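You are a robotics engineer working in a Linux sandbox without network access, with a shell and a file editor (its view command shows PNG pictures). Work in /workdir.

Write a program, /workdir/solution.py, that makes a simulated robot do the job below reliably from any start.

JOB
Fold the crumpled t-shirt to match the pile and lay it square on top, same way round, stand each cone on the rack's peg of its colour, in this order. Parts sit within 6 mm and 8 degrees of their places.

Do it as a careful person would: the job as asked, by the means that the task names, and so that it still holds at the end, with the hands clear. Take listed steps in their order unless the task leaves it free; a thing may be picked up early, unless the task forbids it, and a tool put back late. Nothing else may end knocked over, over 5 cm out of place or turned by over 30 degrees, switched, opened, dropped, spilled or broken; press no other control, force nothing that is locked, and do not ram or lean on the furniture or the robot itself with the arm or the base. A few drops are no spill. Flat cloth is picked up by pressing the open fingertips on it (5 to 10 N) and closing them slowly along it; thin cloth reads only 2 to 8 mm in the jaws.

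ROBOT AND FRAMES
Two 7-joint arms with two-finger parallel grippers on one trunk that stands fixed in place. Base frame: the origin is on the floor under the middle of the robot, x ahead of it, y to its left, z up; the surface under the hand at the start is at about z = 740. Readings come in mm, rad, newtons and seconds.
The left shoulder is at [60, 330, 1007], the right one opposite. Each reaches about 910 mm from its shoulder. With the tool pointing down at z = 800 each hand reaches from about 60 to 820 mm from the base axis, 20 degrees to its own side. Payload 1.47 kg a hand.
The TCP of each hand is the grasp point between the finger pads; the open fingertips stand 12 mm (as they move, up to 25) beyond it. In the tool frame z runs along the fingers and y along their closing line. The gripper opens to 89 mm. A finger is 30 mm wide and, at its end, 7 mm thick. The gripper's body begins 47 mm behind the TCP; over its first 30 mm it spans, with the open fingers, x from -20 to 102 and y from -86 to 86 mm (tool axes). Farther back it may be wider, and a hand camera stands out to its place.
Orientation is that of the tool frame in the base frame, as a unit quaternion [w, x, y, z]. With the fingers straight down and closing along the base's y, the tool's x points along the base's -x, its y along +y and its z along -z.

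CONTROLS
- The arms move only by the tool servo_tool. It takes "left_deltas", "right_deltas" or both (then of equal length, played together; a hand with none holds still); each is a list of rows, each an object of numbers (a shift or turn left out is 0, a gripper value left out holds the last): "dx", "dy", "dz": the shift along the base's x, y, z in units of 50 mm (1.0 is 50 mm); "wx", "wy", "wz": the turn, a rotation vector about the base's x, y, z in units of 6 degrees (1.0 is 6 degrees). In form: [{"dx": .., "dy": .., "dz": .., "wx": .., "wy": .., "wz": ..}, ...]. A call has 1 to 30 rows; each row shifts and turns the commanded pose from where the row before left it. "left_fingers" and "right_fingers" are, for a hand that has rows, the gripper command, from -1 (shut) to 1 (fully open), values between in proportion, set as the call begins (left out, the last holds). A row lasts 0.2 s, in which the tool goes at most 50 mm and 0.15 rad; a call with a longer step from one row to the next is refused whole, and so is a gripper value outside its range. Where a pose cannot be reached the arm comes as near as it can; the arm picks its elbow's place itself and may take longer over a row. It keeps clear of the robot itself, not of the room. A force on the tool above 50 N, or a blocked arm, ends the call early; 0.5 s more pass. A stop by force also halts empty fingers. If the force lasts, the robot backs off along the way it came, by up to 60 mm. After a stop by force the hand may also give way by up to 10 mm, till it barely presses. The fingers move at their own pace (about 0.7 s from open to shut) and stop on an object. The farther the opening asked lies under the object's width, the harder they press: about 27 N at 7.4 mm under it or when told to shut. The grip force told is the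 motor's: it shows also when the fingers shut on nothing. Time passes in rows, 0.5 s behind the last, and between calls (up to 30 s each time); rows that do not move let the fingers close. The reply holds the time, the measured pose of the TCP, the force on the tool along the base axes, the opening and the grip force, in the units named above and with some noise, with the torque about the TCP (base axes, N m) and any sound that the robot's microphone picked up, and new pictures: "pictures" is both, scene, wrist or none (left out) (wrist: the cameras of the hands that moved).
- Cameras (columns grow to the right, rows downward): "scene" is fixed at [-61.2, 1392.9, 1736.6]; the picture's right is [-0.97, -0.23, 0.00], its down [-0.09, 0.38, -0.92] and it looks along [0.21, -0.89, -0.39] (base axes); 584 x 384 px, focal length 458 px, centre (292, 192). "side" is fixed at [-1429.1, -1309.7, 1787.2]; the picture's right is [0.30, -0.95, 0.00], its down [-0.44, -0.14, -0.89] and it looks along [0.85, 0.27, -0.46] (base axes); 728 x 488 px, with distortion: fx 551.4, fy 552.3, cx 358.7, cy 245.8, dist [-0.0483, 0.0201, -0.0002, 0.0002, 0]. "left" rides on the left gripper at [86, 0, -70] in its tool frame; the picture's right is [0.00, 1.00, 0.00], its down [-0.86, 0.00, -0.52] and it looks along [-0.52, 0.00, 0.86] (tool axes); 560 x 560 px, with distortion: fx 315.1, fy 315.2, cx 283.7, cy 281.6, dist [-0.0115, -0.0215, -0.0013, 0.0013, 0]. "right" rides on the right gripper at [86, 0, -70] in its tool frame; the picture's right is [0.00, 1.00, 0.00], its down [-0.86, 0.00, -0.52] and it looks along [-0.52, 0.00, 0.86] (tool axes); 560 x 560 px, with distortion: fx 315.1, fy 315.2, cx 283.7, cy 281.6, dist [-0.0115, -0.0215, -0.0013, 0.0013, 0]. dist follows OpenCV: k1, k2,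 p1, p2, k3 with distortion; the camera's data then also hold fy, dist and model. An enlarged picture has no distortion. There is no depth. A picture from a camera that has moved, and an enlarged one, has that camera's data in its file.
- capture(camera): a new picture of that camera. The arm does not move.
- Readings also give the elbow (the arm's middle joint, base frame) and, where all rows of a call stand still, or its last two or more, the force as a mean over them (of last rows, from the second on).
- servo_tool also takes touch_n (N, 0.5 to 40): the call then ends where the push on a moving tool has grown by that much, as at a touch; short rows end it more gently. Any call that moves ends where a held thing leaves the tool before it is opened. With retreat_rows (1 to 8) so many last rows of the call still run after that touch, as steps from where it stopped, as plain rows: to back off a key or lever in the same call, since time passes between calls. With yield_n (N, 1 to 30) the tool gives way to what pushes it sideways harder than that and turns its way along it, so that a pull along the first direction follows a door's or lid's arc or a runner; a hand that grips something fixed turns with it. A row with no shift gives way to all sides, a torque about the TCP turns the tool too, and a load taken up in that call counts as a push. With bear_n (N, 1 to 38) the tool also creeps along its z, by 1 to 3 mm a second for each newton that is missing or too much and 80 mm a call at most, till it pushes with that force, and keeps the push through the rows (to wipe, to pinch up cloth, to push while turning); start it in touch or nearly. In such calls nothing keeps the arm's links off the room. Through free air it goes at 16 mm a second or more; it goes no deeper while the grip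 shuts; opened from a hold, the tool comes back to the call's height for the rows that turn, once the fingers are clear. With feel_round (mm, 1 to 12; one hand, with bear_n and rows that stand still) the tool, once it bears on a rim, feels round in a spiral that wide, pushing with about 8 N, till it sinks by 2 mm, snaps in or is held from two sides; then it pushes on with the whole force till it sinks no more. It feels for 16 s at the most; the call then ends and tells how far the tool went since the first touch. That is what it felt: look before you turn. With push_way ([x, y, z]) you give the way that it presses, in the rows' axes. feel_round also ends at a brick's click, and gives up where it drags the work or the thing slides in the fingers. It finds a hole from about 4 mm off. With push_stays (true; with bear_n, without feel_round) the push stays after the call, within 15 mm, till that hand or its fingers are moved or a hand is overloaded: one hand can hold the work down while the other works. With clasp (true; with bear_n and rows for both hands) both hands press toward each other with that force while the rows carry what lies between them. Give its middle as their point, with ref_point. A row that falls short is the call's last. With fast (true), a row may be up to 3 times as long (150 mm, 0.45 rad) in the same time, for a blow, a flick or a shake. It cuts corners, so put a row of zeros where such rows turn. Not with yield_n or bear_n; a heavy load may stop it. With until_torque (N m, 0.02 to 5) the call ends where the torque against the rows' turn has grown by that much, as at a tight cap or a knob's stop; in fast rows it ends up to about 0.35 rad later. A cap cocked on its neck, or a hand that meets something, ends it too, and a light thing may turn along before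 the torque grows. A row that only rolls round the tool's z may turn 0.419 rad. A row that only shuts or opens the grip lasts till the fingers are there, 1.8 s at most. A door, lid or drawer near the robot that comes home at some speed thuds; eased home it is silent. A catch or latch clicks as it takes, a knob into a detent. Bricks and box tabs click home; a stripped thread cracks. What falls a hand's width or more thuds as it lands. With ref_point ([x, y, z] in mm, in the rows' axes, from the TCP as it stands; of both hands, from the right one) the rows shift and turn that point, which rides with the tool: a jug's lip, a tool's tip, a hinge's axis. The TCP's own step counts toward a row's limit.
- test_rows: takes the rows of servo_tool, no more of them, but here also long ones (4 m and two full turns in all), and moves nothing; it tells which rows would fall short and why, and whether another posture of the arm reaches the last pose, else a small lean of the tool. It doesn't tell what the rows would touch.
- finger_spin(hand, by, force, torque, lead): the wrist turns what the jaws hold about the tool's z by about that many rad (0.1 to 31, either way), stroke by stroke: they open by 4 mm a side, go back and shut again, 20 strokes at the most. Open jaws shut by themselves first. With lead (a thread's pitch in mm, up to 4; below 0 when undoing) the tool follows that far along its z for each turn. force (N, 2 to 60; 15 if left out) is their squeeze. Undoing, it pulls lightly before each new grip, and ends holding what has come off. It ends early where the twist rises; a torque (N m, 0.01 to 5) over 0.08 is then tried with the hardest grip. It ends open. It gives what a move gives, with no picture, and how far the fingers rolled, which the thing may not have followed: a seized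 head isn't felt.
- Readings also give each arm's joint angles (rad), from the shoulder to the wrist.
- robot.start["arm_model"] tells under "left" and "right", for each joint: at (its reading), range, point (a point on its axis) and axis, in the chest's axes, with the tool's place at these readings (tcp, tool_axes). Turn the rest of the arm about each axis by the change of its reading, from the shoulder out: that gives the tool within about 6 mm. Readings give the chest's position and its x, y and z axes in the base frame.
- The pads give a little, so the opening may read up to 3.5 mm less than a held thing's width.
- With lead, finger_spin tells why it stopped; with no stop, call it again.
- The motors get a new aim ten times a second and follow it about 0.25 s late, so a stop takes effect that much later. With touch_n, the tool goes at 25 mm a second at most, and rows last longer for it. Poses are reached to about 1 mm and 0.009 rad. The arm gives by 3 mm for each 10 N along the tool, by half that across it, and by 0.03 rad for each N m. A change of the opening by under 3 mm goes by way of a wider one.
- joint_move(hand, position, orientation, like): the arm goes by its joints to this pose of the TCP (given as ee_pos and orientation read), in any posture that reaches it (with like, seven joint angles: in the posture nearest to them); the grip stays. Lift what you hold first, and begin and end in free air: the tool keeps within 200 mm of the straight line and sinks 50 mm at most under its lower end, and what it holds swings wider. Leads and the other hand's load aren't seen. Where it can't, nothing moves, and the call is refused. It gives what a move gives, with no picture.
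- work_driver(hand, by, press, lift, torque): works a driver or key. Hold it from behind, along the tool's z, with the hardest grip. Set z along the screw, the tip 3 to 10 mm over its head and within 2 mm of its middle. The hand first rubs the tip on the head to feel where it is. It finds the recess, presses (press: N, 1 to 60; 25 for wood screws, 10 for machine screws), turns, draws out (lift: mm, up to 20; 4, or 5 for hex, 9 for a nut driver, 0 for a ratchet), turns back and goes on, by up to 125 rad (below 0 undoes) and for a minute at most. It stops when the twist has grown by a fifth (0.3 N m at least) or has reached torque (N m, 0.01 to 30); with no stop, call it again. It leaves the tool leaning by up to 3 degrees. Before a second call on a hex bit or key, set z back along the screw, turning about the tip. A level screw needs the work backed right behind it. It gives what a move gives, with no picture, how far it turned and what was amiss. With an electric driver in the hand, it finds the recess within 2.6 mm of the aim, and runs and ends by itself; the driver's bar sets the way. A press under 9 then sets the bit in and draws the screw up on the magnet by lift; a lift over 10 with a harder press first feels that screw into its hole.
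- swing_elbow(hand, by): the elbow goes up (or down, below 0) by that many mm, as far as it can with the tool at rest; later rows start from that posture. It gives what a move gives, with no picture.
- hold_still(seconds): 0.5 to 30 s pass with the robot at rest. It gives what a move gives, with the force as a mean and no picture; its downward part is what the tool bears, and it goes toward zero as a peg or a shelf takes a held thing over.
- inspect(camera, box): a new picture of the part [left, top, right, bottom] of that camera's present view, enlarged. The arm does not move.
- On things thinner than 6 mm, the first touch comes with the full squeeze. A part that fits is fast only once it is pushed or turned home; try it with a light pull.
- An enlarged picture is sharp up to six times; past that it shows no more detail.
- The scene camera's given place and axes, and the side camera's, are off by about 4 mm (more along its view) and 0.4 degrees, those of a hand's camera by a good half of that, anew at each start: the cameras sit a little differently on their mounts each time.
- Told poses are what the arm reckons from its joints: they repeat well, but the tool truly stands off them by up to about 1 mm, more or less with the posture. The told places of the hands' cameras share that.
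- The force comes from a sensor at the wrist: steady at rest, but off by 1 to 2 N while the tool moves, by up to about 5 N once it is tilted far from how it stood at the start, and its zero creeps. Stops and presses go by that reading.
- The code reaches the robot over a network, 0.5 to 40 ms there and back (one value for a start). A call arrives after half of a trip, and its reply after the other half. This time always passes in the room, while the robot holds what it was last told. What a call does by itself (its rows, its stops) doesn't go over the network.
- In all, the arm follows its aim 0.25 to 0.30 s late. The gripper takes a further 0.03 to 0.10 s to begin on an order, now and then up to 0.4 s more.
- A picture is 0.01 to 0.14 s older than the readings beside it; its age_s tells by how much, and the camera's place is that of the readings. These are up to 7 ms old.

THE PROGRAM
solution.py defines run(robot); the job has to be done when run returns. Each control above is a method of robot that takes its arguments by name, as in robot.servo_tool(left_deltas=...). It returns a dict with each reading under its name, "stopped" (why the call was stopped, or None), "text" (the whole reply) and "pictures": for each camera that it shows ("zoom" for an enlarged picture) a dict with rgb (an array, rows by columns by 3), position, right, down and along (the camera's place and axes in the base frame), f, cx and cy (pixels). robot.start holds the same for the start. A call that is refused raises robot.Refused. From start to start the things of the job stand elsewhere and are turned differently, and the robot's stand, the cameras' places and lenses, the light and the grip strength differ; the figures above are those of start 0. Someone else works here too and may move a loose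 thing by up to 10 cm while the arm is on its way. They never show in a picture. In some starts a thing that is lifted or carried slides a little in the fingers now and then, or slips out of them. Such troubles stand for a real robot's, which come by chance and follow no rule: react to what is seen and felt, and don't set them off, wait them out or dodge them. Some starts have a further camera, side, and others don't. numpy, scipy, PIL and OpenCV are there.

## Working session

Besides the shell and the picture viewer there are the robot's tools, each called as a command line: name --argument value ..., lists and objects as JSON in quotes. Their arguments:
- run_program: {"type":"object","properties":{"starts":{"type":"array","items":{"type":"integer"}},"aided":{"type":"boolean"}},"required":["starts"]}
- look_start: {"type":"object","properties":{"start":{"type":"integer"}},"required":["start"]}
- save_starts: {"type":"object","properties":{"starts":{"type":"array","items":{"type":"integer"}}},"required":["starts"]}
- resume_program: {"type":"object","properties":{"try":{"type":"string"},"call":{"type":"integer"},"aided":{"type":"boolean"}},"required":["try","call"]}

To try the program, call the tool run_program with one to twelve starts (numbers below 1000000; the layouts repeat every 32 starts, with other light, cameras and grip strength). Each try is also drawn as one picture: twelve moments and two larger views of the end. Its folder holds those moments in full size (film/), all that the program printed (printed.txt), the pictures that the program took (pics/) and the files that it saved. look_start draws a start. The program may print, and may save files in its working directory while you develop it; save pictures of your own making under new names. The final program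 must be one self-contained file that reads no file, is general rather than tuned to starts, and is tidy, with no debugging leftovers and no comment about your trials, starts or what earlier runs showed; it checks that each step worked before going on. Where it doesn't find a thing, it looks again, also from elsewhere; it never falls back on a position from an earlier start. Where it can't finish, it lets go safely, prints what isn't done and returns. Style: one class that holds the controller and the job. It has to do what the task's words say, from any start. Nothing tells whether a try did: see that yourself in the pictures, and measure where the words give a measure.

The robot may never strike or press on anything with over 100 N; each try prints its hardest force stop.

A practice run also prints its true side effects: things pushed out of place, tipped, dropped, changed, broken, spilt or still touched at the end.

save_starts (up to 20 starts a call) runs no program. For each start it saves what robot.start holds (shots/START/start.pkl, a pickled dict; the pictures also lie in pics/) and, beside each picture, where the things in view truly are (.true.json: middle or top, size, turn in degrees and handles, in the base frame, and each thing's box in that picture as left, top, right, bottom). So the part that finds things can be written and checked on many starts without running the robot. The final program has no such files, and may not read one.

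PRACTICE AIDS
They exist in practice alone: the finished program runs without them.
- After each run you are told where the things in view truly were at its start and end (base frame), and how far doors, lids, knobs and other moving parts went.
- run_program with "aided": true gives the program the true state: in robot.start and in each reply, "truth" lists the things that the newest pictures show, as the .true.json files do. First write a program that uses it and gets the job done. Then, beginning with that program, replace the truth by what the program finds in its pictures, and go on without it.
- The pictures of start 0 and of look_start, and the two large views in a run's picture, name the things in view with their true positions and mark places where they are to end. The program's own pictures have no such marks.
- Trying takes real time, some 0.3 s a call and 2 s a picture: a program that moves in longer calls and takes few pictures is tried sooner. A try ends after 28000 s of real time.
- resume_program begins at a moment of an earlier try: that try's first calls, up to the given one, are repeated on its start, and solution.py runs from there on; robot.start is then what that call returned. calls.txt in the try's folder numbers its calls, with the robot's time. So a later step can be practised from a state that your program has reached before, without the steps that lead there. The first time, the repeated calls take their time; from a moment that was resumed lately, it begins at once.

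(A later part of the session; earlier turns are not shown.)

```bash
cd /workdir; cat src/40_cloth.py
```

```text
    # ---- handling cloth ----

    def pinch_pose(self, hand, point, closing, opening, camera=None, lean=0.0):
        """A pose that sets both fingertips down at a point: the tool leans only about its closing line."""
        camera = free_yaw(hand, point) if camera is None else camera
        choices = []
        for turn in np.arange(-1.5, 1.51, 0.1):
            yaw = camera + wrap(2 * (closing + turn + math.pi / 2 - camera)) / 2
            if abs(yaw - free_yaw(hand, point)) > 2.8:
                continue
            for tilt in np.arange(-0.9, 0.55, 0.05):
                toward = heading(yaw) * tilt
                contact = point[:2] + unit(toward) * 10 * min(1.0, abs(tilt) / 0.2)
                pose = resting(tip_pose([*contact, point[2]], yaw, toward, opening), opening)
                if reaches(hand, shifted(pose, dz=20)):
                    choices.append((abs(turn) + 1.3 * abs(tilt - lean), pose))
        if not choices:
            raise Trouble("the cloth is out of reach")
        return min(choices, key=lambda choice: choice[0])[1]

    def pinch(self, poses, opening, least):
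        """Presses open fingertips on cloth and shuts them; tells which hands hold some."""
        fingers = dict.fromkeys(poses, opening)
        by_pile = any(self.pile_gap(pose[:2]) < 50 for pose in poses.values())
        paths = {}
        for hand, pose in poses.items():
            above = reach_pose(hand, [*backed(pose, -24)[:2], TABLE + 150], pose[3], pose[4:], opening)
            low = [shifted(pose, dz=PILE_TOP + 65 - pose[2])] if by_pile else [shifted(pose, dz=30), pose]
            paths[hand] = low[-1:] if self.pose(hand)[2] < pose[2] + 55 else [above, *low]
        self.move(paths, fingers=fingers)
        if by_pile:
            self.move(poses, 25.0, touch_n=5)
        self.grip(fingers, rows=4 if by_pile else 2, bear_n=7)
        self.grip(dict.fromkeys(poses, 0.0))
        self.move({hand: shifted(self.pose(hand), dz=14) for hand in poses}, rest=2)
        return [hand for hand in poses if self.opening(hand) > least]

    def holds_cloth(self, hand):
        return self.opening(hand) > 0.7

    def take(self, poses, opening=PINCH, least=1.75):
        """Pinches cloth with each of these hands, trying again with wider fingers where one missed."""
        self.travel({hand: reach_pose(hand, [*pose[:2], TABLE + 230], pose[3], pose[4:]) for hand, pose in poses.items()})
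        missed = dict(poses)
        for wider in (0.0, 6.0, 12.0):
            held = self.pinch(missed, opening + wider, least if wider < 12 else 1.3)
            missed = {hand: pose for hand, pose in missed.items() if hand not in held}
            if not missed:
                return
            self.grip(dict.fromkeys(missed, opening + wider + 6))
        self.let_go(poses)
        raise Trouble("the cloth was not caught")

    def carry(self, paths, speed=240.0, **options):
        """Moves held cloth, going on more slowly after a brief snag, and checks that it is still held."""
        lead = next(iter(paths))
        points = np.vstack([self.pose(lead), paths[lead]])[:, :3]
        reply = self.move(paths, speed, **options)
        if reply["stopped"] and all(map(self.holds_cloth, paths)):
            gaps = np.linalg.norm(points - self.pose(lead)[:3], axis=1)
            leg = np.argmin(gaps[:-1] + gaps[1:] - np.linalg.norm(np.diff(points, axis=0), axis=1))
            reply = self.move({hand: path[leg:] for hand, path in paths.items()}, speed / 2, **options)
        if reply["stopped"] or not all(map(self.holds_cloth, paths)):
            self.lay_anyhow(paths)
            raise Trouble("the cloth got away")

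    def lay_anyhow(self, hands):
        """Lets go with all hands but one that still holds the shirt, and draws it out in the lane with that one."""
        holding = [hand for hand in hands if self.holds_cloth(hand)][-1:]
        for hand in hands:
            if hand not in holding:
                self.grip({hand: 40.0}, rows=2)
                self.lift_clear(hand)
                self.move({hand: PARKED[hand]})
        for hand in holding:
            via, goal = self.diagonal
            self.move({hand: self.drawing(hand, via, goal, HANG, SIDE[hand] * math.pi)})
            self.let_go([hand], unit(goal - via) * 20)

    def let_go(self, hands, way=(0.0, 0.0), opening=16.0):
        """Opens the fingers a little, strokes the cloth's edge along a way and rises."""
        self.grip(dict.fromkeys(hands, opening))
        paths = {}
        for hand in hands:
            tip, pose = self.tip(hand), self.pose(hand)
            paths[hand] = [reach_pose(hand, tip + step, pose[3], pose[4:], opening)
                           for step in ([*way, 0.0], [*np.multiply(way, 1.3), 30.0], [*np.multiply(way, 1.3), 170.0])]
        self.move(paths, 160.0)

    # ---- spreading the shirt ----

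    def drawing(self, hand, via, goal, height, yaw):
        """The poses that draw held cloth by way of one point to a goal and set it down there."""
        top = reach_pose(hand, [*via, TABLE + height], (self.pose(hand)[3] + yaw) / 2)
        return [shifted(top, *drawn_in(hand, top)),
                reach_pose(hand, [*(goal + unit(via - goal) * 140), TABLE + 200], yaw),
                resting(reach_pose(hand, [*goal, TABLE + 5], yaw), 0.0)]

    def drag_out(self, outline, angle, via, goal, height):
        """Draws the shirt along a line by a sleeve or a corner that points this way, which unravels it."""
        way = heading(angle)
        cuffs = [(a, b) for a, b in self.straight_sides(outline, 70, 112, 0.13) if across(unit(a - b)) @ way > 0.55]
        if cuffs:
            a, b = max(cuffs, key=lambda cuff: (cuff[0] + cuff[1]) @ way)
            inward = across(unit(b - a))
            point = a + unit(b - a) * 15 + inward * 11
        else:
            point = outline[np.argmax(outline @ heading(angle - 0.4))]
            inward = unit(outline.mean(0) - point)
            point = point + inward * 14
        pose = self.pinch_pose("left", np.r_[point, TABLE + 3], bearing(inward), PINCH)
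        self.take({"left": pose})
        via = np.array([max(via[0], point[0] - 100), via[1]])
        free = free_yaw("left", goal)
        yaw = np.clip(pose[3] + wrap(bearing(via - goal) - bearing(inward)) - 1.3, free - 2.8, free + 2.8)
        self.carry({"left": self.drawing("left", via, goal, height, yaw)})
        self.let_go(["left"], unit(goal - via) * 20)

    @staticmethod
    def both(x, y, z, span, yaws, inward):
        """Poses for the two hands side by side, their fingers leaning inward."""
        return {hand: resting(reach_pose(hand, [x, y + side * span / 2, z], yaws[hand], (0.0, -side * inward)), 0.0)
                for hand, side in SIDE.items()}

    def carry_both(self, stations, speed=240.0, **options):
        self.carry({hand: [station[hand] for station in stations] for hand in HANDS}, speed, **options)

    def stretch(self, station, span, step, widest):
        """Draws the hands apart till the cloth between them is taut."""
        def pull():
            return self.state["right_ft_force"][1] - self.state["left_ft_force"][1]

        slack = pull()
        while span < widest and pull() < slack + 2.5:
            span += step
            self.carry_both([station(span)], rest=2)
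        return span

    def lay_by_ends(self, outline, left, right):
        """Lifts the shirt by two far corners, such as its sleeves, and lays it out away from the robot."""
        poses = {}
        for hand, corner in zip(HANDS, (left, right)):
            inward = unit(outline[np.linalg.norm(outline - corner, axis=1) < 35].mean(0) - corner)
            poses[hand] = self.pinch_pose(hand, np.r_[corner + inward * 17, TABLE + 3], bearing(inward), PINCH)
        self.take(poses)
        start, y = max(self.edge + 20, 235.0), self.wide_lane
        span = min(405.0, np.linalg.norm(left - right) - 25)

        def hanging(span):
            return self.both(start, y - 50, TABLE + 365, span, AHEAD, 0.3)

        rise = {hand: reach_pose(hand, self.tip(hand) + [0, 0, 150], self.pose(hand)[3]) for hand in HANDS}
        self.carry_both([rise, self.both(start + 130, y, TABLE + 365, span - 15, AHEAD, 0.3), hanging(span)], rest=2)
        span = self.stretch(hanging, span + 5, 15, 480)
        self.carry_both([self.both(start + 60, y - 50, TABLE + 290, span, AHEAD, 0.3),
                         self.both(start + 370, y, TABLE + 45, span, AHEAD, 0.3),
                         self.both(start + 400, y, TABLE + 8, span - 10, AHEAD, 0.3)])
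        self.let_go(HANDS)

    def lay_by_hem(self, outline, left, right):
        """Lifts the shirt by its hem corners and lays it out flat with the collar next to the robot."""
        along = unit(left - right)
        inward = across(along) * np.sign((outline.mean(0) - left) @ across(along))
        turn, poses, yaws = wrap(math.pi / 2 - bearing(along)), {}, {}
        for hand, corner in zip(HANDS, (left, right)):
            point = np.r_[corner - SIDE[hand] * along * 16 + inward * 9, TABLE + 3]
            outward = 1.5 * AHEAD[hand]
            yaws[hand] = outward if abs(outward - turn - free_yaw(hand, point)) < 3.0 else outward - AHEAD[hand]
            poses[hand] = self.pinch_pose(hand, point, bearing(inward), 27.0, yaws[hand] - turn)
        self.take(poses, 27.0, 2.2)
        span = np.linalg.norm(left - right) - 32
        near, start = max(self.edge - 80, 200.0), max(self.edge - 50, 200.0)
        end = max(self.edge + 435, start + 470)

        def hanging(span):
            return self.both(start, self.lane, TABLE + 455, span, yaws, 0.1)

        rising = [self.both(near + x, self.lane, TABLE + z, span - 10, yaws, 0.1) for x, z in PEEL[0 if inward[0] > 0.7 else 2:]]
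        self.carry_both(rising + [hanging(span - 12)], rest=2)
        span = self.stretch(hanging, span - 6, 8, 290)
        self.carry_both([self.both(start + 110, self.lane, TABLE + 385, span, yaws, 0.1),
                         self.both(end - 45, self.far_lane, TABLE + 50, span, yaws, 0.1),
                         self.both(end - 15, self.far_lane, TABLE + 12, span, yaws, 0.1),
                         self.both(end, self.far_lane, TABLE + 5, span, yaws, 0.1)])
        self.let_go(HANDS, (22.0, 0.0))

    def edge_poses(self, points, inward, opening):
        """Poses for pinching an edge with both hands, each camera turned away from the other hand if the wrist allows."""
        poses = {}
        for hand, point in points.items():
            free = free_yaw(hand, point)
            turn = wrap(bearing(points[OTHER[hand]][:2] - point[:2]) - free)
            camera = free + turn - math.copysign(math.pi, turn) * (abs(turn) > 2.75)
            poses[hand] = self.pinch_pose(hand, point, bearing(inward), opening, camera, 0.25)
        return poses

    # ---- folding ----

    def turn_over(self, arcs, layers):
        """Turns held edges over: each hand follows an arc given by its end, its height and its last lean."""
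        paths = {}
        for hand, (end, height, lean) in arcs.items():
            pose, start, paths[hand] = self.pose(hand), self.tip(hand)[:2], []
            for share in (0.2, 0.36, 0.5, 0.64, 0.78, 0.9, 1.0):
                point = start + (end - start) * (1 - math.cos(share * math.pi)) / 2
                z = TABLE + 3 + 2.0 * layers * share + height * math.sin(share * math.pi)
                paths[hand].append(resting(reach_pose(hand, [*point, z], pose[3], pose[4:] + (lean - pose[4:]) * share), 0.0))
        self.carry(paths, 200.0)

    def fold_side(self, hand, frame, seen, goal, height, layers, lean):
        """Folds a side inward, taking one of its points from where it is seen to a goal."""
        outward = across(frame[1]) * SIDE[hand]
        point = np.r_[self.from_frame(frame, seen, SIDE[hand]), TABLE + 3]
        self.take({hand: self.pinch_pose(hand, point, bearing(outward), PINCH)})
        self.turn_over({hand: (self.from_frame(frame, goal, SIDE[hand]), height, outward * lean)}, layers)
        self.let_go([hand], -outward * SIDE_STROKE, SIDE_RELEASE)

    def sleeve_end(self, outline, frame, side):
        """The point, in the shirt's frame, by which to take a sleeve."""
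        flat = self.in_frame(frame, outline, side)
        sleeve = flat[(flat[:, 0] > 60) & (flat[:, 0] < 215)]
        tip = sleeve[np.argmax(sleeve[:, 1] - 0.25 * abs(sleeve[:, 0] - 125))]
        inward = unit(unit(flat[np.linalg.norm(flat - tip, axis=1) < 35].mean(0) - tip) + [0.0, -1.0])
        return tip + inward * 15

    def fold_sleeve(self, hand, outline, frame):
        seen = self.sleeve_end(outline, frame, SIDE[hand])
        radius = seen[1] - CHEST_FOLD
        self.fold_side(hand, frame, seen, (seen[0] - SKEW * radius, CHEST_FOLD - radius), 0.7 * radius, 4 if hand == "left" else 6, 0.4)

    def hem_corner(self, outline, frame, side):
        """The point, in the shirt's frame, that sticks out most on one side of the hem."""
        flat = self.in_frame(frame, outline, side)
        return flat[np.argmax(flat @ [0.55, 1.0])]

    def fold_hem_corner(self, hand, frame, corner):
        radius = SHIRT_WIDTH / 2 - 12 - HEM_FOLD
        goal = min(SHIRT_LENGTH - 24, corner[0] + 45), HEM_FOLD - radius
        self.fold_side(hand, frame, corner - [8 + 0.2 * max(0.0, corner[0] - 375), 13], goal, 0.8 * radius, 3, 0.7)

    def pat_sleeves(self, frame):
        """Presses the folded-in sleeves flat."""
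        hand = "left" if frame[0][1] > 0 else "right"
        for opening, places in ((52.0, (72.0, 106.0, 140.0)), (16.0, (150.0, 118.0, 86.0))):
            poses = [self.pinch_pose(hand, np.r_[self.from_frame(frame, (place, 0.0)), TABLE + 14], bearing(across(frame[1])), opening)
                     for place in places]
            if self.pose(hand)[2] > TABLE + 130:
                self.travel({hand: shifted(poses[0], dz=170)}, fingers={hand: opening})
            self.move({hand: [shifted(pose, dz=dz) for pose in poses for dz in (48, 48, 0, 0, 48)]}, fingers={hand: opening})

    def fold_across(self, outline, frame):
        """Folds the collar end of the strip over its hem end."""
        flat = self.in_frame(frame, outline)
        edges = abs(self.edges_at(outline, frame, [50.0])[0, ::-1])
        aside = {hand: side * min(SHOULDER_HOLD, edge - 15.0) for (hand, side), edge in zip(SIDE.items(), edges)}
        held = {hand: flat[abs(flat[:, 1] - aside[hand]) < 6][:, 0].min() + SHOULDER_DEPTH for hand in HANDS}
        points = {hand: np.r_[self.from_frame(frame, (held[hand], aside[hand])), TABLE + 6] for hand in HANDS}
        self.take(self.edge_poses(points, -frame[1], SHOULDER_PINCH), SHOULDER_PINCH)
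        self.turn_over({hand: (self.from_frame(frame, (2 * CROSS_FOLD - held[hand], aside[hand])), 0.6 * (CROSS_FOLD - held[hand]),
                               -across(frame[1]) * side * 0.25) for hand, side in SIDE.items()}, 9)
        self.let_go(HANDS, frame[1] * 10, 30.0)
        self.shirt = self.from_frame(frame, (1.5 * CROSS_FOLD, 0.0))

    def lay_on_pile(self, shape, frame, floor):
        """Lifts the folded shirt, of this shape in its frame, by the corners of its fold and lays it on the pile."""
        fold = np.percentile(shape[:, 0], 2)
        cut = shape[abs(shape[:, 0] - fold - 30) < 4][:, 1]
        aside = {"left": cut.max() - PACK_INSET, "right": cut.min() + PACK_INSET}
        held = {hand: np.array([shape[abs(shape[:, 1] - aside[hand]) < 6][:, 0].min() + 14.0, aside[hand]]) for hand in HANDS}
        poses = self.edge_poses({hand: np.r_[self.from_frame(frame, held[hand]), floor + 6] for hand in HANDS}, frame[1], 44.0)
        self.take(poses, 44.0, 2.2)
        drop = -fold - held["left"][0]

        def at(place, ahead, z, lean=0.0):
            turn = wrap(bearing(place[1]) - bearing(frame[1]))
            station = {hand: resting(reach_pose(hand, [*self.from_frame(place, held[hand] + [ahead, -side * 4.0]), z], poses[hand][3] + turn,
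                                                place[1] * lean - side * across(place[1]) * 0.25), 0.0) for hand, side in SIDE.items()}
            return {hand: shifted(pose, *drawn_in("right", station["right"])) for hand, pose in station.items()}

        high = PILE_TOP + drop + 25
        self.carry_both([at(frame, drop * 0.2, floor + drop * 0.6), at(frame, drop * 0.5, high), at(self.pile, drop + 10, high)], 160.0, rest=2)
        self.carry_both([at(self.pile, drop * 0.8, PILE_TOP + drop * 0.85), at(self.pile, drop * 0.45, PILE_TOP + drop * 0.6),
                         at(self.pile, 20, PILE_TOP + 50, 0.4), at(self.pile, 9, PILE_TOP + 12, 0.4)], 110.0, rest=1)
        self.let_go(HANDS, -self.pile[1] * 14, 24.0)

    def take_off_pile(self, outline):
        """Lifts the folded shirt off the pile by its neck, which unfolds it, and draws it out in the lane."""
        flat = self.in_frame(self.pile, outline)
        end = min(flat[abs(flat[:, 1] - NECK_HOLD) < 6][:, 0].max(), PACK_SIZE[0] / 2 - 8)
        point = np.r_[self.from_frame(self.pile, (end - 22, NECK_HOLD)), PILE_TOP + 6]
        self.take({"left": self.pinch_pose("left", point, bearing(self.pile[1]), PINCH)})
        self.lay_anyhow(["left"])
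```

```bash
cd /workdir; cat src/30_cloth_vision.py
```

```text
    # ---- seeing cloth ----

    @staticmethod
    def teal(rgb):
        red, green, blue = cv2.split(cv2.GaussianBlur(rgb.astype(np.float32), (0, 0), 0.9))
        cool = (green + blue) / 2
        return ((cool - red) / (cool + red + 10) > 0.17) & (abs(green - blue) < 0.3 * cool + 3) & (cool > 22)

    @staticmethod
    def yellow(rgb):
        red, green, blue = cv2.split(cv2.GaussianBlur(rgb.astype(np.float32), (0, 0), 0.9))
        return (blue < 0.45 * green) & (green > 0.6 * red) & (green < 1.05 * red) & (red > 60)

    @staticmethod
    def blobs(mask, least):
        """The connected parts of a mask with their holes filled, the largest first."""
        count, labels, stats, _ = cv2.connectedComponentsWithStats(mask.astype(np.uint8), connectivity=4)
        order = 1 + np.argsort(-stats[1:, cv2.CC_STAT_AREA])
        return [ndimage.binary_fill_holes(labels == k) for k in order if stats[k, cv2.CC_STAT_AREA] >= least]

    @staticmethod
    def corners(outline, reach=11, least=0.6):
        """The indices at which an outline, one point a millimetre and anticlockwise, turns sharply outward."""
        before = outline - np.roll(outline, reach, 0)
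        after = np.roll(outline, -reach, 0) - outline
        turn = np.arctan2(before[:, 0] * after[:, 1] - before[:, 1] * after[:, 0], (before * after).sum(1))
        turn = ndimage.gaussian_filter1d(turn, 1.0, mode="wrap")
        return np.flatnonzero((turn > least) & (turn == ndimage.maximum_filter1d(turn, 2 * reach + 1, mode="wrap")))

    @staticmethod
    def outline(mask, origin):
        """The outline of a top view's mask in the base frame, one point a millimetre and anticlockwise."""
        contours = cv2.findContours(mask.astype(np.uint8), cv2.RETR_EXTERNAL, cv2.CHAIN_APPROX_NONE)[0]
        points = max(contours, key=cv2.contourArea)[:, 0, ::-1].astype(np.float32)
        if cv2.contourArea(points, True) < 0:
            points = points[::-1]
        points = ndimage.gaussian_filter1d(points.astype(float), 1.0, axis=0, mode="wrap")
        return resampled(points, 1.0) + origin

    def straight_sides(self, outline, shortest, longest, bow=0.07, sharp=0.6):
        """The pairs of corners, in anticlockwise order, that a straight stretch of such a length joins."""
        found = []
        for a, b in itertools.permutations(self.corners(outline, least=sharp), 2):
            length = np.linalg.norm(outline[b] - outline[a])
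            stretch = np.roll(outline, -a, 0)[:(b - a) % len(outline)] - outline[a]
            if shortest < length < longest and len(stretch) < 1.15 * length:
                if abs(stretch @ across(unit(outline[b] - outline[a]))).max() < bow * length:
                    found.append((outline[a], outline[b]))
        return found

    def pile_in(self, picture, near):
        """The middle of the pile's top shirt and the way its collar points, or None."""
        top = self.top_view(picture, near, 420, PILE_TOP)
        printed = self.yellow(top)
        blob = min(self.blobs(self.teal(top) | printed, 20000), key=lambda blob: np.linalg.norm(np.argwhere(blob).mean(0) - 420), default=None)
        if blob is None or (blob & printed).sum() < 900:
            return None
        centre, size, angle = cv2.minAreaRect(self.outline(blob, near - 420).astype(np.float32))
        way = heading(math.radians(angle + (90 if size[0] < size[1] else 0)))
        motif = np.argwhere(blob & printed).mean(0) + near - 420
        return (np.array(centre), way * np.sign((centre - motif) @ way)) if abs(sorted(size) - PILE_SIZE[::-1]).max() < 40 else None

    def front_edge(self, picture, y):
        """The x of the table's front edge beside the line through this y."""
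        middle = np.array([picture["position"][0] - 150.0, y])
        grey = self.top_view(picture, middle, 250, TABLE).astype(float).sum(2)
        rows = np.median(grey[:, 210:290], axis=1)
        rise = np.log(rows[6:330] + 30) - np.log(rows[:324] + 30)
        return middle[0] - 249 + np.flatnonzero(rise >= min(0.22, rise.max())).max()

    def pile_box(self, margin):
        centre, way = self.pile
        half = PILE_SIZE / 2 + margin
        return np.array([[*(centre + a * half[0] * way + b * half[1] * across(way)), z]
                         for a in (-1, 1) for b in (-1, 1) for z in (TABLE + 8, PILE_TOP)])

    def pile_gap(self, point):
        """How far a point is from the pile."""
        return np.linalg.norm(np.maximum(abs(self.in_frame(self.pile, point)) - PILE_SIZE / 2, 0.0))

    def shirt_in(self, picture, z=TABLE + 3):
        """The outline of the loose shirt on the table, or None."""
        rgb = picture["rgb"].copy()
        hull = cv2.convexHull(self.project(picture, self.pile_box(10.0)).clip(-3000, 3000).astype(np.int32))
        cv2.fillConvexPoly(rgb, hull, (0, 0, 0))
        middle = np.array([self.edge + 380.0, picture["position"][1]])
        top = self.top_view({**picture, "rgb": rgb}, middle, 480, z)
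        found = self.blobs(self.teal(top), 9000)
        return self.outline(found[0], middle - 480) if found else None

    def stack_in(self, picture):
        """The outline of the pile with the folded shirt on it."""
        top = self.top_view(picture, self.pile[0].round(), 260, PILE_TOP + 14)
        found = self.blobs(self.teal(top) | self.yellow(top), 20000)
        if not found:
            raise Trouble("the pile is nowhere to be seen")
        return self.outline(found[0], self.pile[0].round() - 260)

    def find_shirt(self, near=None, z=TABLE + 3):
        """The outline of the loose shirt, seen from about above it; it is looked for elsewhere if need be."""
        spots = [[self.edge + 280.0, self.lane] if near is None else near]
        spots += [[self.edge + 380.0, self.pile[0][1] - aside] for aside in (300, 0, 600)]
        for spot in np.array(spots):
            outline = self.shirt_in(self.look_at(spot), z)
            if outline is not None and np.linalg.norm(centre_of(outline) - spot) > 130:
                outline = self.shirt_in(self.look_at(centre_of(outline)), z)
            if outline is not None:
                self.shirt = centre_of(outline)
                return outline
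        raise Trouble("the shirt is nowhere to be seen")

    def print_on(self, outline, z):
        """The middle of the shirt's print, if the last picture shows most of it inside an outline."""
        origin = centre_of(outline).round() - 280
        inside = cv2.fillPoly(np.zeros((560, 560), np.uint8), [(outline - origin)[:, ::-1].astype(np.int32)], 1) > 0
        spots = np.argwhere(inside & self.yellow(self.top_view(self.picture, origin + 280, 280, z)))
        return spots.mean(0) + origin if len(spots) > 900 else None

    @staticmethod
    def fit_shirt(outline, frame, reach):
        """Lays the flat body's pattern, down to a reach from the collar, on an outline: its frame and its misfit."""
        pattern = resampled(SHIRT, 4.0)
        pattern = pattern[(pattern[:, 0] <= reach) & (abs(pattern[:, 1]) < 158) & (abs(pattern[:, 0] - 190) > 25)]
        tree = spatial.cKDTree(outline)

        def gaps(guess):
            way = heading(guess[2] / 200)
            return tree.query(guess[:2] + pattern @ np.array([way, across(way)]))[0]

        guess = np.array([*frame[0], bearing(frame[1]) * 200])
        for scale in (20.0, 4.0):
            guess = optimize.minimize(lambda g: np.log1p((gaps(g) / scale) ** 2).sum(), guess, method="Nelder-Mead",
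                                      options={"initial_simplex": guess + np.vstack([np.zeros(3), np.eye(3) * scale]),
                                               "xatol": 0.3, "fatol": 0.3}).x
        return (guess[:2], heading(guess[2] / 200)), gaps(guess).max()

    def hem_in(self, outline):
        """The corners of the hem, if it lies open, for the left and the right hand; else None."""
        for a, b in sorted(self.straight_sides(outline, 275, 325), key=lambda side: side[0][0] + side[1][0]):
            edges = self.edges_at(outline, ((a + b) / 2, across(unit(b - a))), [50.0, 100.0, 200.0])
            if abs(abs(edges[:2]) - SHIRT_WIDTH / 2).max() < 29 and np.ptp(edges[2]) > 200:
                return left_first(a, b)
        return None

    def ends_of(self, outline):
        """The left and the right one of two corners that lie far apart, the sleeves if they show; else None."""
        corners = outline[self.corners(outline)]
        pairs = [left_first(a, b) for a, b in itertools.combinations(corners, 2) if np.linalg.norm(a - b) > 350]
        if not pairs:
            return None
        left, right = max(pairs, key=lambda pair: np.linalg.norm(pair[0] - pair[1]) + 0.15 * (pair[0][0] + pair[1][0] + pair[0][1] - pair[1][1]))
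        nearest, below = min(corners, key=FIRST), min(left[0], right[0]) - 140
        opening = any(a[0] < below for a, _ in self.straight_sides(outline, 70, 118, 0.13, 0.95))
        pointed = np.ptp(self.edges_at(outline, (outline.max(0), heading(math.pi)), [260.0])) < 130
        if nearest[0] < below and (opening or pointed):
            # What trails behind the two ends is not the hem, so they are a sleeve and a corner of the hem.
            return left_first(nearest, max(left, right, key=lambda end: np.linalg.norm(end - nearest)))
        return left, min(corners[np.linalg.norm(corners - right, axis=1) < 85], key=lambda corner: corner[0] + 0.3 * corner[1])

    @staticmethod
    def in_frame(frame, points, side=1.0):
        """Points measured from a frame's origin: along its way, and across it toward a side."""
        return (points - frame[0]) @ np.array([frame[1], across(frame[1]) * side]).T

    @staticmethod
    def from_frame(frame, point, side=1.0):
        return frame[0] + frame[1] * point[0] + across(frame[1]) * side * point[1]

    def edges_at(self, outline, frame, places):
        """Where an outline's right and left edges are at these places along a frame."""
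        flat = self.in_frame(frame, outline)
        cuts = [flat[abs(flat[:, 0] - place) < 4][:, 1] for place in places]
        return np.array([(cut.min(), cut.max()) if len(cut) else (0.0, 0.0) for cut in cuts])

    def strip_frame(self, outline):
        """The frame of the shirt with its sides folded in, from the collar down its middle."""
        frame, places = (centre_of(outline), heading(0.0)), np.arange(60.0, 361.0, 30.0)
        for _ in range(2):
            frame = self.from_frame(frame, (np.percentile(self.in_frame(frame, outline)[:, 0], 1), 0.0)), frame[1]
            slope, offset = np.polyfit(places, self.edges_at(outline, frame, places).mean(1), 1)
            frame = self.from_frame(frame, (0.0, offset)), heading(bearing(frame[1]) + slope)
        return frame

    def pack_frame(self, outline):
        """The middle of the folded shirt, taken between its sides and from its fold, and its way."""
        frame = centre_of(outline), heading(0.0)
        for _ in range(3):
            ends = np.percentile(self.in_frame(frame, outline)[:, 0], [2, 93])
            places = np.linspace(ends[0] + 25, ends[1] - 45, 8)
            middles = self.edges_at(outline, frame, places).mean(1)
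            slope, offset = np.polyfit(places, middles, 1)
            middle = ends[0] + PACK_SIZE[0] / 2 - 4
            frame = self.from_frame(frame, (middle, offset + slope * middle)), heading(bearing(frame[1]) + slope)
        return frame
```

```bash
cd /workdir; cat src/10_base.py src/20_cam.py
```

```text
import collections
import contextlib
import itertools
import math
import operator

import cv2
import numpy as np
from scipy import ndimage, optimize, spatial
from scipy.spatial.transform import Rotation

HANDS = ("left", "right")
SIDE = {"left": 1.0, "right": -1.0}
SHOULDER = {"left": np.array([60.0, 330.0, 1007.0]), "right": np.array([60.0, -330.0, 1007.0])}
TOOL_DOWN = np.diag([-1.0, 1.0, -1.0])
FULL_OPEN = 89.0
TABLE = 740.0
OTHER = {"left": "right", "right": "left"}
AHEAD = {"left": math.pi, "right": -math.pi}
PARKED = {hand: np.array([300.0, side * 620.0, 1100.0, side * (math.pi + 0.6), 0.0, 0.0]) for hand, side in SIDE.items()}

PILE_TOP = TABLE + 68.0
PILE_SIZE = np.array([229.0, 189.0])
HALF_SHIRT = np.array([[6, 0], [0, 54], [9.5, 62], [44, 143], [125, 245], [200, 188], [180, 154], [429, 153]])
SHIRT = np.vstack([HALF_SHIRT, HALF_SHIRT[::-1] * [1, -1]])
SHIRT_LENGTH, SHIRT_WIDTH = 429.0, 306.0
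PINCH, HANG = 24.0, 490.0
PEEL = ((10, 60), (130, 210), (400, 290), (420, 455))
CHEST_FOLD, HEM_FOLD, CROSS_FOLD, SKEW = 85.0, 98.0, 220.0, 0.1
SIDE_STROKE, SIDE_RELEASE = 9.0, 32.0
SHOULDER_HOLD, SHOULDER_DEPTH, SHOULDER_PINCH = 66.0, 19.0, 30.0
NECK_HOLD = 52.0
PACK_SIZE, PACK_INSET = np.array([220.0, 180.0]), 22.0
PATIENCE, ONE_FOLDING = 1800.0, 550.0

RACK_TOP = TABLE + 15.5
RACK_SIZE = np.array([205.0, 125.0])
PEGS = {"red": (-72.0, 32.0), "yellow": (0.0, 32.0), "green": (72.0, 32.0), "blue": (-36.0, -32.0), "white": (36.0, -32.0)}
CONE_RADIUS = {"red": 21.0, "yellow": 20.5, "green": 19.5, "blue": 19.0, "white": 18.0}
THREAD_HUE = {"red": (0.8, -0.12), "yellow": (0.26, -1.1), "green": (-0.33, -0.48), "blue": (-0.16, 0.3), "white": (0.07, -0.14)}
CONE_HEIGHT, CONE_HOLD, PEG_HEIGHT = 85.0, 40.0, 40.0
CONE_OPEN, LYING_TILT = 58.0, 1.19
CAMERA_MOUNT = np.array([86.0, 0.0, -70.0])
CIRCLE = np.array([[math.cos(k * math.pi / 16), math.sin(k * math.pi / 16)] for k in range(32)])
UP = np.array([0.0, 0.0, 1.0])
POSE_SCALE = np.array([1.0, 1.0, 1.0, 60.0, 150.0, 150.0])
FIRST = operator.itemgetter(0)

Cone = collections.namedtuple("Cone", "colour base axis score")


def unit(v):
    v = np.asarray(v, float)
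    return v / max(np.linalg.norm(v), 1e-9)


def heading(angle):
    return np.array([math.cos(angle), math.sin(angle)])


def bearing(v):
    return math.atan2(v[1], v[0])


def wrap(angle):
    return (angle + math.pi) % (2 * math.pi) - math.pi


def tip_length(opening):
    """How far the fingertips stand beyond the TCP at this opening."""
    return math.sqrt(55.0 ** 2 - (opening / 2 - 9.0) ** 2) - 30.0


def tool_axes(pose):
    """A pose is x, y, z, the yaw of the tool and the lean of its fingers toward x and y."""
    lean = Rotation.from_rotvec([pose[5], -pose[4], 0.0])
    return (lean * Rotation.from_rotvec([0.0, 0.0, pose[3]])).as_matrix() @ TOOL_DOWN


def attitude(axes, near):
    """The yaw, taken next to a given one, and the lean of a tool with these axes."""
    along = axes[:, 2]
    lean = unit(along[:2]) * math.atan2(np.linalg.norm(along[:2]), -along[2])
    upright = Rotation.from_rotvec([lean[1], -lean[0], 0.0]).as_matrix().T @ axes
    return near + wrap(bearing(-upright[:, 0]) - near), lean


def tip_pose(point, yaw, lean=(0.0, 0.0), opening=0.0):
    """The pose that puts the middle between the fingertips at a point."""
    pose = np.array([*point, yaw, *lean], float)
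    pose[:3] -= tool_axes(pose)[:, 2] * tip_length(opening)
    return pose


def stretch_of(hand, pose):
    """How far from the shoulder the arm's wrist joint stands at this pose."""
    along = tool_axes(pose)[:, 2]
    wrist = pose[:3] - along * 247.0 - SHOULDER[hand]
    ahead = wrist @ along
    return math.hypot(ahead, np.linalg.norm(wrist - ahead * along) - 76.0)


def reaches(hand, pose):
    return 160.0 < stretch_of(hand, pose) < 634.0


def free_yaw(hand, point):
    """The yaw from which the wrist can turn equally far either way."""
    return bearing(np.subtract(point[:2], SHOULDER[hand][:2])) + SIDE[hand] * math.pi


def reach_pose(hand, point, yaw, lean=(0.0, 0.0), opening=0.0):
    """The pose with the fingertips at a point, leaning outward or inward as far as the reach asks."""
    outward = unit(np.subtract(point[:2], SHOULDER[hand][:2]))
    if stretch_of(hand, tip_pose(point, yaw, lean, opening)) < 400.0:
        outward = -outward
    poses = []
    for extra in np.arange(0.0, 1.3, 0.03):
        poses.append(tip_pose(point, yaw, lean + outward * extra, opening))
        if reaches(hand, poses[-1]):
            return poses[-1]
    return min(poses, key=lambda pose: abs(stretch_of(hand, pose) - 400.0))


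def drawn_in(hand, pose):
    """The level shift toward the shoulder that brings a pose within the arm's reach."""
    return unit(SHOULDER[hand][:2] - pose[:2]) * max(0.0, stretch_of(hand, pose) - 641.0)


def resting(pose, opening):
    """The pose raised so that the lowest corner of the fingertips takes the place of their middle."""
    axes = tool_axes(pose)
    return shifted(pose, dz=abs(axes[2, 0]) * 12.0 + abs(axes[2, 1]) * (opening / 2 + 5.0))


def across(v):
    return np.array([-v[1], v[0]])


def left_first(*points):
    """Points in the order in which the robot sees them from left to right."""
    return sorted(points, key=bearing, reverse=True)


def resampled(points, step):
    """Points at even steps along a closed polygon."""
    points = np.vstack([points, points[:1]])
    run = np.r_[0, np.cumsum(np.linalg.norm(np.diff(points, axis=0), axis=1))]
    marks = np.arange(0, run[-1], step)
    return np.stack([np.interp(marks, run, points[:, k]) for k in (0, 1)], 1)


def centre_of(points):
    return (points.min(0) + points.max(0)) / 2


def shifted(pose, dx=0.0, dy=0.0, dz=0.0):
    return pose + np.array([dx, dy, dz, 0.0, 0.0, 0.0])


def middle_of(cone):
    return cone.base + cone.axis * CONE_HEIGHT / 2


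def lying_cone(colour, middle, angle, score=1.0):
    axis = unit([*heading(angle), -0.08])
    return Cone(colour, np.array([*middle, TABLE + CONE_RADIUS[colour] - 2.5]) - axis * 41, axis, score)


def holding(base, axis, side, tilt):
    """The right hand's pose on a cone: tilted about its closing line toward a side, on which its camera is."""
    side = unit(side - axis * (side @ axis))
    x, z = axis * math.sin(tilt) + side * math.cos(tilt), side * math.sin(tilt) - axis * math.cos(tilt)
    point = base + axis * CONE_HOLD - z * (12.0 + 10.0 * math.cos(tilt))
    free = free_yaw("right", point)
    yaw, lean = attitude(np.array([x, np.cross(z, x), z]).T, free)
    return np.array([*point, np.clip(yaw, free - 2.95, free + 2.95), *lean])


def backed(pose, distance):
    """The pose drawn back along the fingers."""
    return shifted(pose, *(-distance * tool_axes(pose)[:, 2]))


class Trouble(Exception):
    """A step did not work."""


class Job:
    def __init__(self, robot):
        self.robot = robot
        self.state = dict(robot.start)
        self.edge = 200.0
        self.camera_error = np.zeros(3)
        self.cones = {}
        self.blocked = []
        self.tries = collections.Counter()

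    # ---- motion ----

    def call(self, control, **arguments):
        reply = getattr(self.robot, control)(**arguments)
        self.state.update(reply)
        return reply

    def axes(self, hand):
        w, x, y, z = self.state[hand + "_orientation"]
        return Rotation.from_quat([x, y, z, w]).as_matrix()

    def opening(self, hand):
        return float(self.state[hand + "_gripper_width"])

    def pose(self, hand):
        position = np.array(self.state[hand + "_ee_pos"], float)
        expected = bearing(position - SHOULDER[hand]) + SIDE[hand] * (self.state[hand + "_joint angles"][6] + math.pi)
        yaw, lean = attitude(self.axes(hand), expected)
        return np.array([*position, yaw, *lean])

    def tip(self, hand):
        return self.pose(hand)[:3] + self.axes(hand)[:, 2] * tip_length(self.opening(hand))

    def rows(self, paths, speed, turn=0.13):
        """Rows that take each hand through its poses, all hands passing their n-th poses together."""
        last = {hand: self.pose(hand) for hand in paths}
        rows = {hand: [] for hand in paths}
        for leg in zip(*paths.values()):
            count = 1
            for hand, goal in zip(paths, leg):
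                change = goal - last[hand]
                angle = abs(change[3]) + np.linalg.norm(change[4:])
                count = max(count, math.ceil(np.linalg.norm(change[:3]) / (0.2 * speed)), math.ceil(angle / turn))
            for hand, goal in zip(paths, leg):
                poses = np.linspace(last[hand], goal, count + 1)
                for a, b in zip(poses, poses[1:]):
                    spin = Rotation.from_matrix(tool_axes(b) @ tool_axes(a).T).as_rotvec(degrees=True) / 6.0
                    values = [*(b[:3] - a[:3]) / 50.0, *spin]
                    rows[hand].append(dict(zip(("dx", "dy", "dz", "wx", "wy", "wz"), map(float, values))))
                last[hand] = np.array(goal, float)
        return rows

    def move(self, paths, speed=240.0, fingers=None, rest=0, pictures="none", **options):
        paths = {hand: np.atleast_2d(path) for hand, path in paths.items()}
        rows = self.rows(paths, speed, 0.4 if options.get("fast") else 0.14)
        rows = {hand: own + [{"dx": 0.0}] * rest for hand, own in rows.items()}
        count = len(next(iter(rows.values())))
        for first in range(0, count, 30):
            arguments = {hand + "_deltas": own[first:first + 30] for hand, own in rows.items()}
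            for hand, opening in (fingers or {}).items():
                arguments[hand + "_fingers"] = float(np.clip(2 * opening / FULL_OPEN - 1, -1, 1))
            reply = self.call("servo_tool", pictures=pictures if first + 30 >= count else "none", **arguments, **options)
            if reply["stopped"]:
                break
        return reply

    def grip(self, fingers, rows=1, **options):
        arguments = {hand + "_deltas": [{"dx": 0.0}] * rows for hand in fingers}
        for hand, opening in fingers.items():
            arguments[hand + "_fingers"] = float(np.clip(2 * opening / FULL_OPEN - 1, -1, 1))
        return self.call("servo_tool", **arguments, **options)

    def lift_clear(self, *hands, height=TABLE + 170.0):
        """Raises low hands straight up, above everything that stands on the table."""
        low = {hand: self.pose(hand) for hand in hands if self.pose(hand)[2] < height - 15}
        if low:
            self.move({hand: reach_pose(hand, [*self.tip(hand)[:2], height - 20], pose[3], pose[4:], self.opening(hand))
                       for hand, pose in low.items()})

    def travel(self, poses, **options):
        """Takes hands through the air to these poses; a hand that has none gets out of the way."""
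        self.lift_clear(*HANDS)
        idle = {hand: PARKED[hand] for hand in HANDS
                if hand not in poses and np.linalg.norm(self.pose(hand)[:3] - PARKED[hand][:3]) > 30}
        for hand in idle:
            if SIDE[hand] * (self.pose(hand)[1] - poses[OTHER[hand]][1]) < 150:
                self.move({hand: idle[hand]}, 450.0, fast=True)
        poses = {**idle, **poses}
        reply = self.move(poses, 450.0, fast=True, **options)
        for hand, pose in poses.items():
            angles = self.state[hand + "_joint angles"]
            if abs(angles[2]) > 1.1 or np.linalg.norm(self.pose(hand)[:3] - pose[:3]) > 15:
                self.unwind(hand, pose)
        return reply

    def unwind(self, hand, pose):
        """Brings an arm to a pose in free air with its elbow up."""
        azimuth = bearing(pose[:2] - SHOULDER[hand][:2])
        like = [-SIDE[hand] * azimuth, 0.0, 0.0, 1.6, 0.0, 1.4, SIDE[hand] * (pose[3] - azimuth) - math.pi]
        x, y, z, w = Rotation.from_matrix(tool_axes(pose)).as_quat()
        try:
            self.call("joint_move", hand=hand, position=pose[:3].tolist(), orientation=[w, x, y, z], like=like)
        except self.robot.Refused:
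            self.call("swing_elbow", hand=hand, by=150.0)
            self.move({hand: pose})

    # ---- cameras ----

    @staticmethod
    def project(picture, points):
        """The pixels at which a picture shows points of the base frame."""
        ray = np.asarray(points, float) - picture["position"]
        depth = np.maximum(ray @ picture["along"], 1e-3)
        x, y = ray @ picture["right"] / depth, ray @ picture["down"] / depth
        if "dist" in picture:
            k1, k2, p1, p2, k3 = picture["dist"]
            r2 = np.minimum(x * x + y * y, 2.2)
            gain = 1 + r2 * (k1 + r2 * (k2 + r2 * k3))
            x, y = (x * gain + 2 * p1 * x * y + p2 * (r2 + 2 * x * x),
                    y * gain + 2 * p2 * x * y + p1 * (r2 + 2 * y * y))
        return np.stack([picture["cx"] + picture["f"] * x - 0.5,
                         picture["cy"] + picture.get("fy", picture["f"]) * y - 0.5], -1)

    @staticmethod
    def rays(picture, pixels):
        """The directions in the base frame in which pixels look."""
        pixels = np.asarray(pixels, float)
        flat = pixels.reshape(-1, 1, 2) + 0.5
        lens = np.array([[picture["f"], 0, picture["cx"]], [0, picture.get("fy", picture["f"]), picture["cy"]], [0, 0, 1]])
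        xy = cv2.undistortPoints(flat, lens, np.asarray(picture.get("dist", np.zeros(5)), float)).reshape(pixels.shape)
        rays = xy[..., :1] * picture["right"] + xy[..., 1:] * picture["down"] + picture["along"]
        return rays / np.linalg.norm(rays, axis=-1, keepdims=True)

    def on_plane(self, picture, pixels, z):
        rays = self.rays(picture, pixels)
        return picture["position"] + rays * ((z - picture["position"][2]) / rays[..., 2:])

    def top_view(self, picture, centre, half, z, step=1.0):
        """The picture laid on a level plane, rows running along x and columns along y."""
        offsets = np.arange(-half, half, step)
        x, y = np.meshgrid(centre[0] + offsets, centre[1] + offsets, indexing="ij")
        pixels = self.project(picture, np.dstack([x, y, np.full_like(x, z)])).astype(np.float32)
        return cv2.remap(picture["rgb"], pixels[..., 0], pixels[..., 1], cv2.INTER_LINEAR)

    def look_at(self, spot, hand=None, lean=0.27):
        """A picture from above a spot, by the hand that gets there best."""
        hand = hand or ("left" if spot[1] > 0 else "right")
        yaw = SIDE[hand] * math.pi
        pose = np.array([min(spot[0] - 90.0 + 96.0 * lean, self.edge + 420.0), spot[1], 1190.0, yaw, lean, 0.0])
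        while stretch_of(hand, pose) > 630.0:
            pose[:2] += unit(SHOULDER[hand][:2] - pose[:2]) * 10
        self.travel({hand: pose}, fingers={hand: FULL_OPEN})
        self.picture = self.call("capture", camera=hand)["pictures"][hand]
        return self.picture
```

```bash
cd /workdir; ls -t exp | head -20; cat exp/dbg.py; cat /tmp/t12.py; cat build.sh; sed -n 155,185p runs/026_start195/calls.txt | cut -c1-220; ls runs/026_start195/pics | tail -n +1 | sed -n 1,60p | tr '\n' ' '
```

```text
v17.py
e16.py
v16.py
v15.py
e15.py
e14.py
40_cloth_019.py
c1.py
e13.py
e12.py
e11.py
e10.py
e9.py
e8.py
e7.py
dbg.py
e6.py
common.py
e5.py
e4.py

import time as _time
_T0 = _time.time()
_LOG = open('log.txt', 'w')
def log(*a):
    print(*a, file=_LOG, flush=True)
_call = Job.call
def _dbg_call(self, control, **a):
    t = _time.time()
    r = _call(self, control, **a)
    self.ncall = getattr(self, 'ncall', 0) + 1
    if control != 'test_rows':
        n = max([len(v) for k, v in a.items() if k.endswith('deltas')] + [0])
        s = '#%d %s%d t%.0f' % (self.ncall, control[:2], n, self.state['time'])
        for h in HANDS:
            if h + '_deltas' in a or a.get('hand') == h:
                p = self.pose(h)
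                s += ' | %s %.0f,%.0f,%.0f y%.0f l%.0f,%.0f w%.1f F%.0f,%.0f,%.0f J%.1f,%.1f,%.1f' % (h[0].upper(), *p[:3], *np.degrees(p[3:]), self.opening(h), *self.state[h + '_ft_force'], *self.state[h + '_joint angles'][:3])
        extra = [l for l in r['text'].split('\n') if not l.startswith(('time', 'left_', 'right_', 'chest', 'left joints', 'right joints')) and 'it has an f' not in l]
        log(s, 'STOP ' + str(r['stopped'])[:90] if r['stopped'] else '', [e.replace(' hand out of reach, approached as far as the arm can', ' SHORT')[:100] for e in extra if not e.startswith(('stop', 'taken'))] or '')
    return r
Job.call = _dbg_call
def truth(j, name='teal t-shirt'):
    for t in j.state.get('truth', []):
        if t['name'] == name:
            return t
__name__='x'
exec(open('dev/story.py').read())
np.set_printoptions(precision=0,suppress=True,linewidth=200)
def pic(s,n): return load(glob.glob('runs/026_start%d/pics/%03d_*t.json'%(s,n))[0][:-5])
JS={}
def job(s):
    if s not in JS: JS[s]=setup('runs/026_start%d'%s)[0]
    return JS[s]
print('flat')
for s,n,res in ((195,115,'bad'),(193,206,'rej'),(193,599,'rej'),(193,638,'200'),(213,147,'rej'),(213,245,'196'),(208,136,'skew'),(208,280,'relay'),(208,303,'199'),(199,125,'relay'),(199,145,'relay'),(199,163,'184'),(223,136,'rej'),(223,185,'197'),(212,187,'relay'),(212,205,'192'),(218,82,'201'),(220,132,'182'),(215,106,'196'),(217,137,'188'),(198,100,'187')):
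    j=job(s); o=j.shirt_in(pic(s,n)); f,mis=j.fit_shirt(o,(np.array([o[:,0].max()-SHIRT_LENGTH,centre_of(o)[1]]),heading(0.)),SHIRT_LENGTH)
    fl=j.in_frame(f,o); L=[np.ptp(fl[abs(fl[:,1]-v)<5][:,0]) for v in (-54,54)]
    print(s,n,res,'mis %.1f'%mis,'len',np.array(L),'sleeves',np.array([j.sleeve_end(o,f,x)[1] for x in (1,-1)]))
print('strip')
for s,n,res in ((193,229,'rej'),(193,619,'rej'),(193,659,''),(193,685,''),(213,170,'rej'),(213,267,''),(223,159,'rej'),(223,206,''),(195,136,''),(195,164,''),(195,177,''),(195,196,''),(208,158,''),(208,194,''),(199,184,''),(212,226,''),(218,106,''),(220,160,''),(215,129,''),(217,160,''),(198,123,'')):
    j=job(s); o=j.shirt_in(pic(s,n)); f=j.strip_frame(o); collar,mis=j.fit_shirt(o,f,15.0); chest=j.edges_at(o,f,[50.,100,150,200])*[-1,1]
    print(s,n,res,'mis %.0f'%mis,'collar %.0f'%j.in_frame(f,collar[0])[1],'dir %.2f %.2f'%(bearing(f[1]),bearing(collar[1])),chest.T.ravel(),'mean %.1f'%chest.mean(),np.array([j.hem_corner(o,f,x) for x in (1,-1)]).ravel())
print('hems')
for s,n in ((193,562),(193,418),(193,388),(193,330),(193,375),(193,139),(193,154),(193,172),(195,375),(195,305),(195,388),(195,709),(195,722),(195,876),(195,890),(208,264),(208,251),(208,100),(213,99),(223,99),(220,78),(220,94)):
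    j=job(s); o=j.shirt_in(pic(s,n)); h=j.hem_in(o)
    print(s,n,h and np.array(h).ravel(),[ (round(np.linalg.norm(a-b)),j.edges_at(o,((a+b)/2,across(unit(b-a))),[50.,100.,200.]).ravel().round().astype(int).tolist()) for a,b in j.straight_sides(o,255,325)])
j=job(195); ims=[]
for n,z,c in ((214,754,None),(228,PILE_TOP+14,j.pile[0])):
    p=pic(195,n)
    if c is None: o=j.shirt_in(p,754); f=j.pack_frame(o); c=f[0]; print(np.ptp(j.in_frame(f,o),axis=0))
    else: fl=j.in_frame(j.pile,j.stack_in(p)); print(fl.min(0),fl.max(0))
    ims.append(j.top_view(p,c.round(),160,z,0.8)[::-1,::-1])
for s,n in ((208,213),(199,258),(193,712)):
    j=job(s); p=pic(s,n); o=j.shirt_in(p,754); f=j.pack_frame(o); print(s,np.ptp(j.in_frame(f,o),axis=0)); ims.append(j.top_view(p,f[0].round(),160,754,0.8)[::-1,::-1])
j=job(195); ims.append(j.top_view(pic(195,196),np.array([545,-10]),240,743,1.2)[::-1,::-1])
show(ims,3)
#!/bin/bash
# usage: build.sh exp/tail.py   (development build)  |  build.sh final
cd /workdir
if [ "$1" = final ]; then cat src/*.py > solution.py; else cat src/[0-8]*.py exp/dbg.py "$@" > solution.py; fi
python3 -m py_compile solution.py && echo built; date
155 265.6 s servo_tool
156 266.7 s servo_tool
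157 268.7 s servo_tool
158 269.8 s servo_tool
159 272.0 s servo_tool
160 274.4 s servo_tool
161 277.4 s servo_tool
162 277.4 s capture
163 278.8 s servo_tool
164 282.8 s servo_tool
165 286.5 s servo_tool
166 287.5 s servo_tool
167 290.3 s servo_tool
168 292.8 s servo_tool
169 293.7 s servo_tool
170 299.3 s servo_tool
171 300.4 s servo_tool
172 304.3 s servo_tool
173 305.5 s servo_tool
174 307.6 s servo_tool
175 310.6 s servo_tool
176 310.6 s capture
177 312.9 s servo_tool
178 312.9 s capture
179 315.4 s servo_tool
180 317.2 s servo_tool
181 318.1 s servo_tool
182 319.7 s servo_tool
183 321.6 s servo_tool
184 326.9 s servo_tool
185 330.7 s servo_tool
000_left.json 000_left.png 000_right.json 000_right.png 000_scene.json 000_scene.png 000_side.json 000_side.png 002_left.json 002_left.png 005_left.json 005_left.png 007_right.json 007_right.png 010_right.json 010_right.png 012_right.json 012_right.png 014_right.json 014_right.png 017_right.json 017_right.png 019_right.json 019_right.png 022_right.json 022_right.png 024_right.json 024_right.png 027_right.json 027_right.png 044_right.json 044_right.png 047_right.json 047_right.png 049_left.json 049_left.png 052_left.json 052_left.png 068_right.json 068_right.png 095_right.json 095_right.png 1011_right.json 1011_right.png 1026_right.json 1026_right.png 1043_right.json 1043_right.png 1058_right.json 1058_right.png 1061_right.json 1061_right.png 1074_right.json 1074_right.png 1076_right.json 1076_right.png 1089_right.json 1089_right.png 1091_right.json 1091_right.png 
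```

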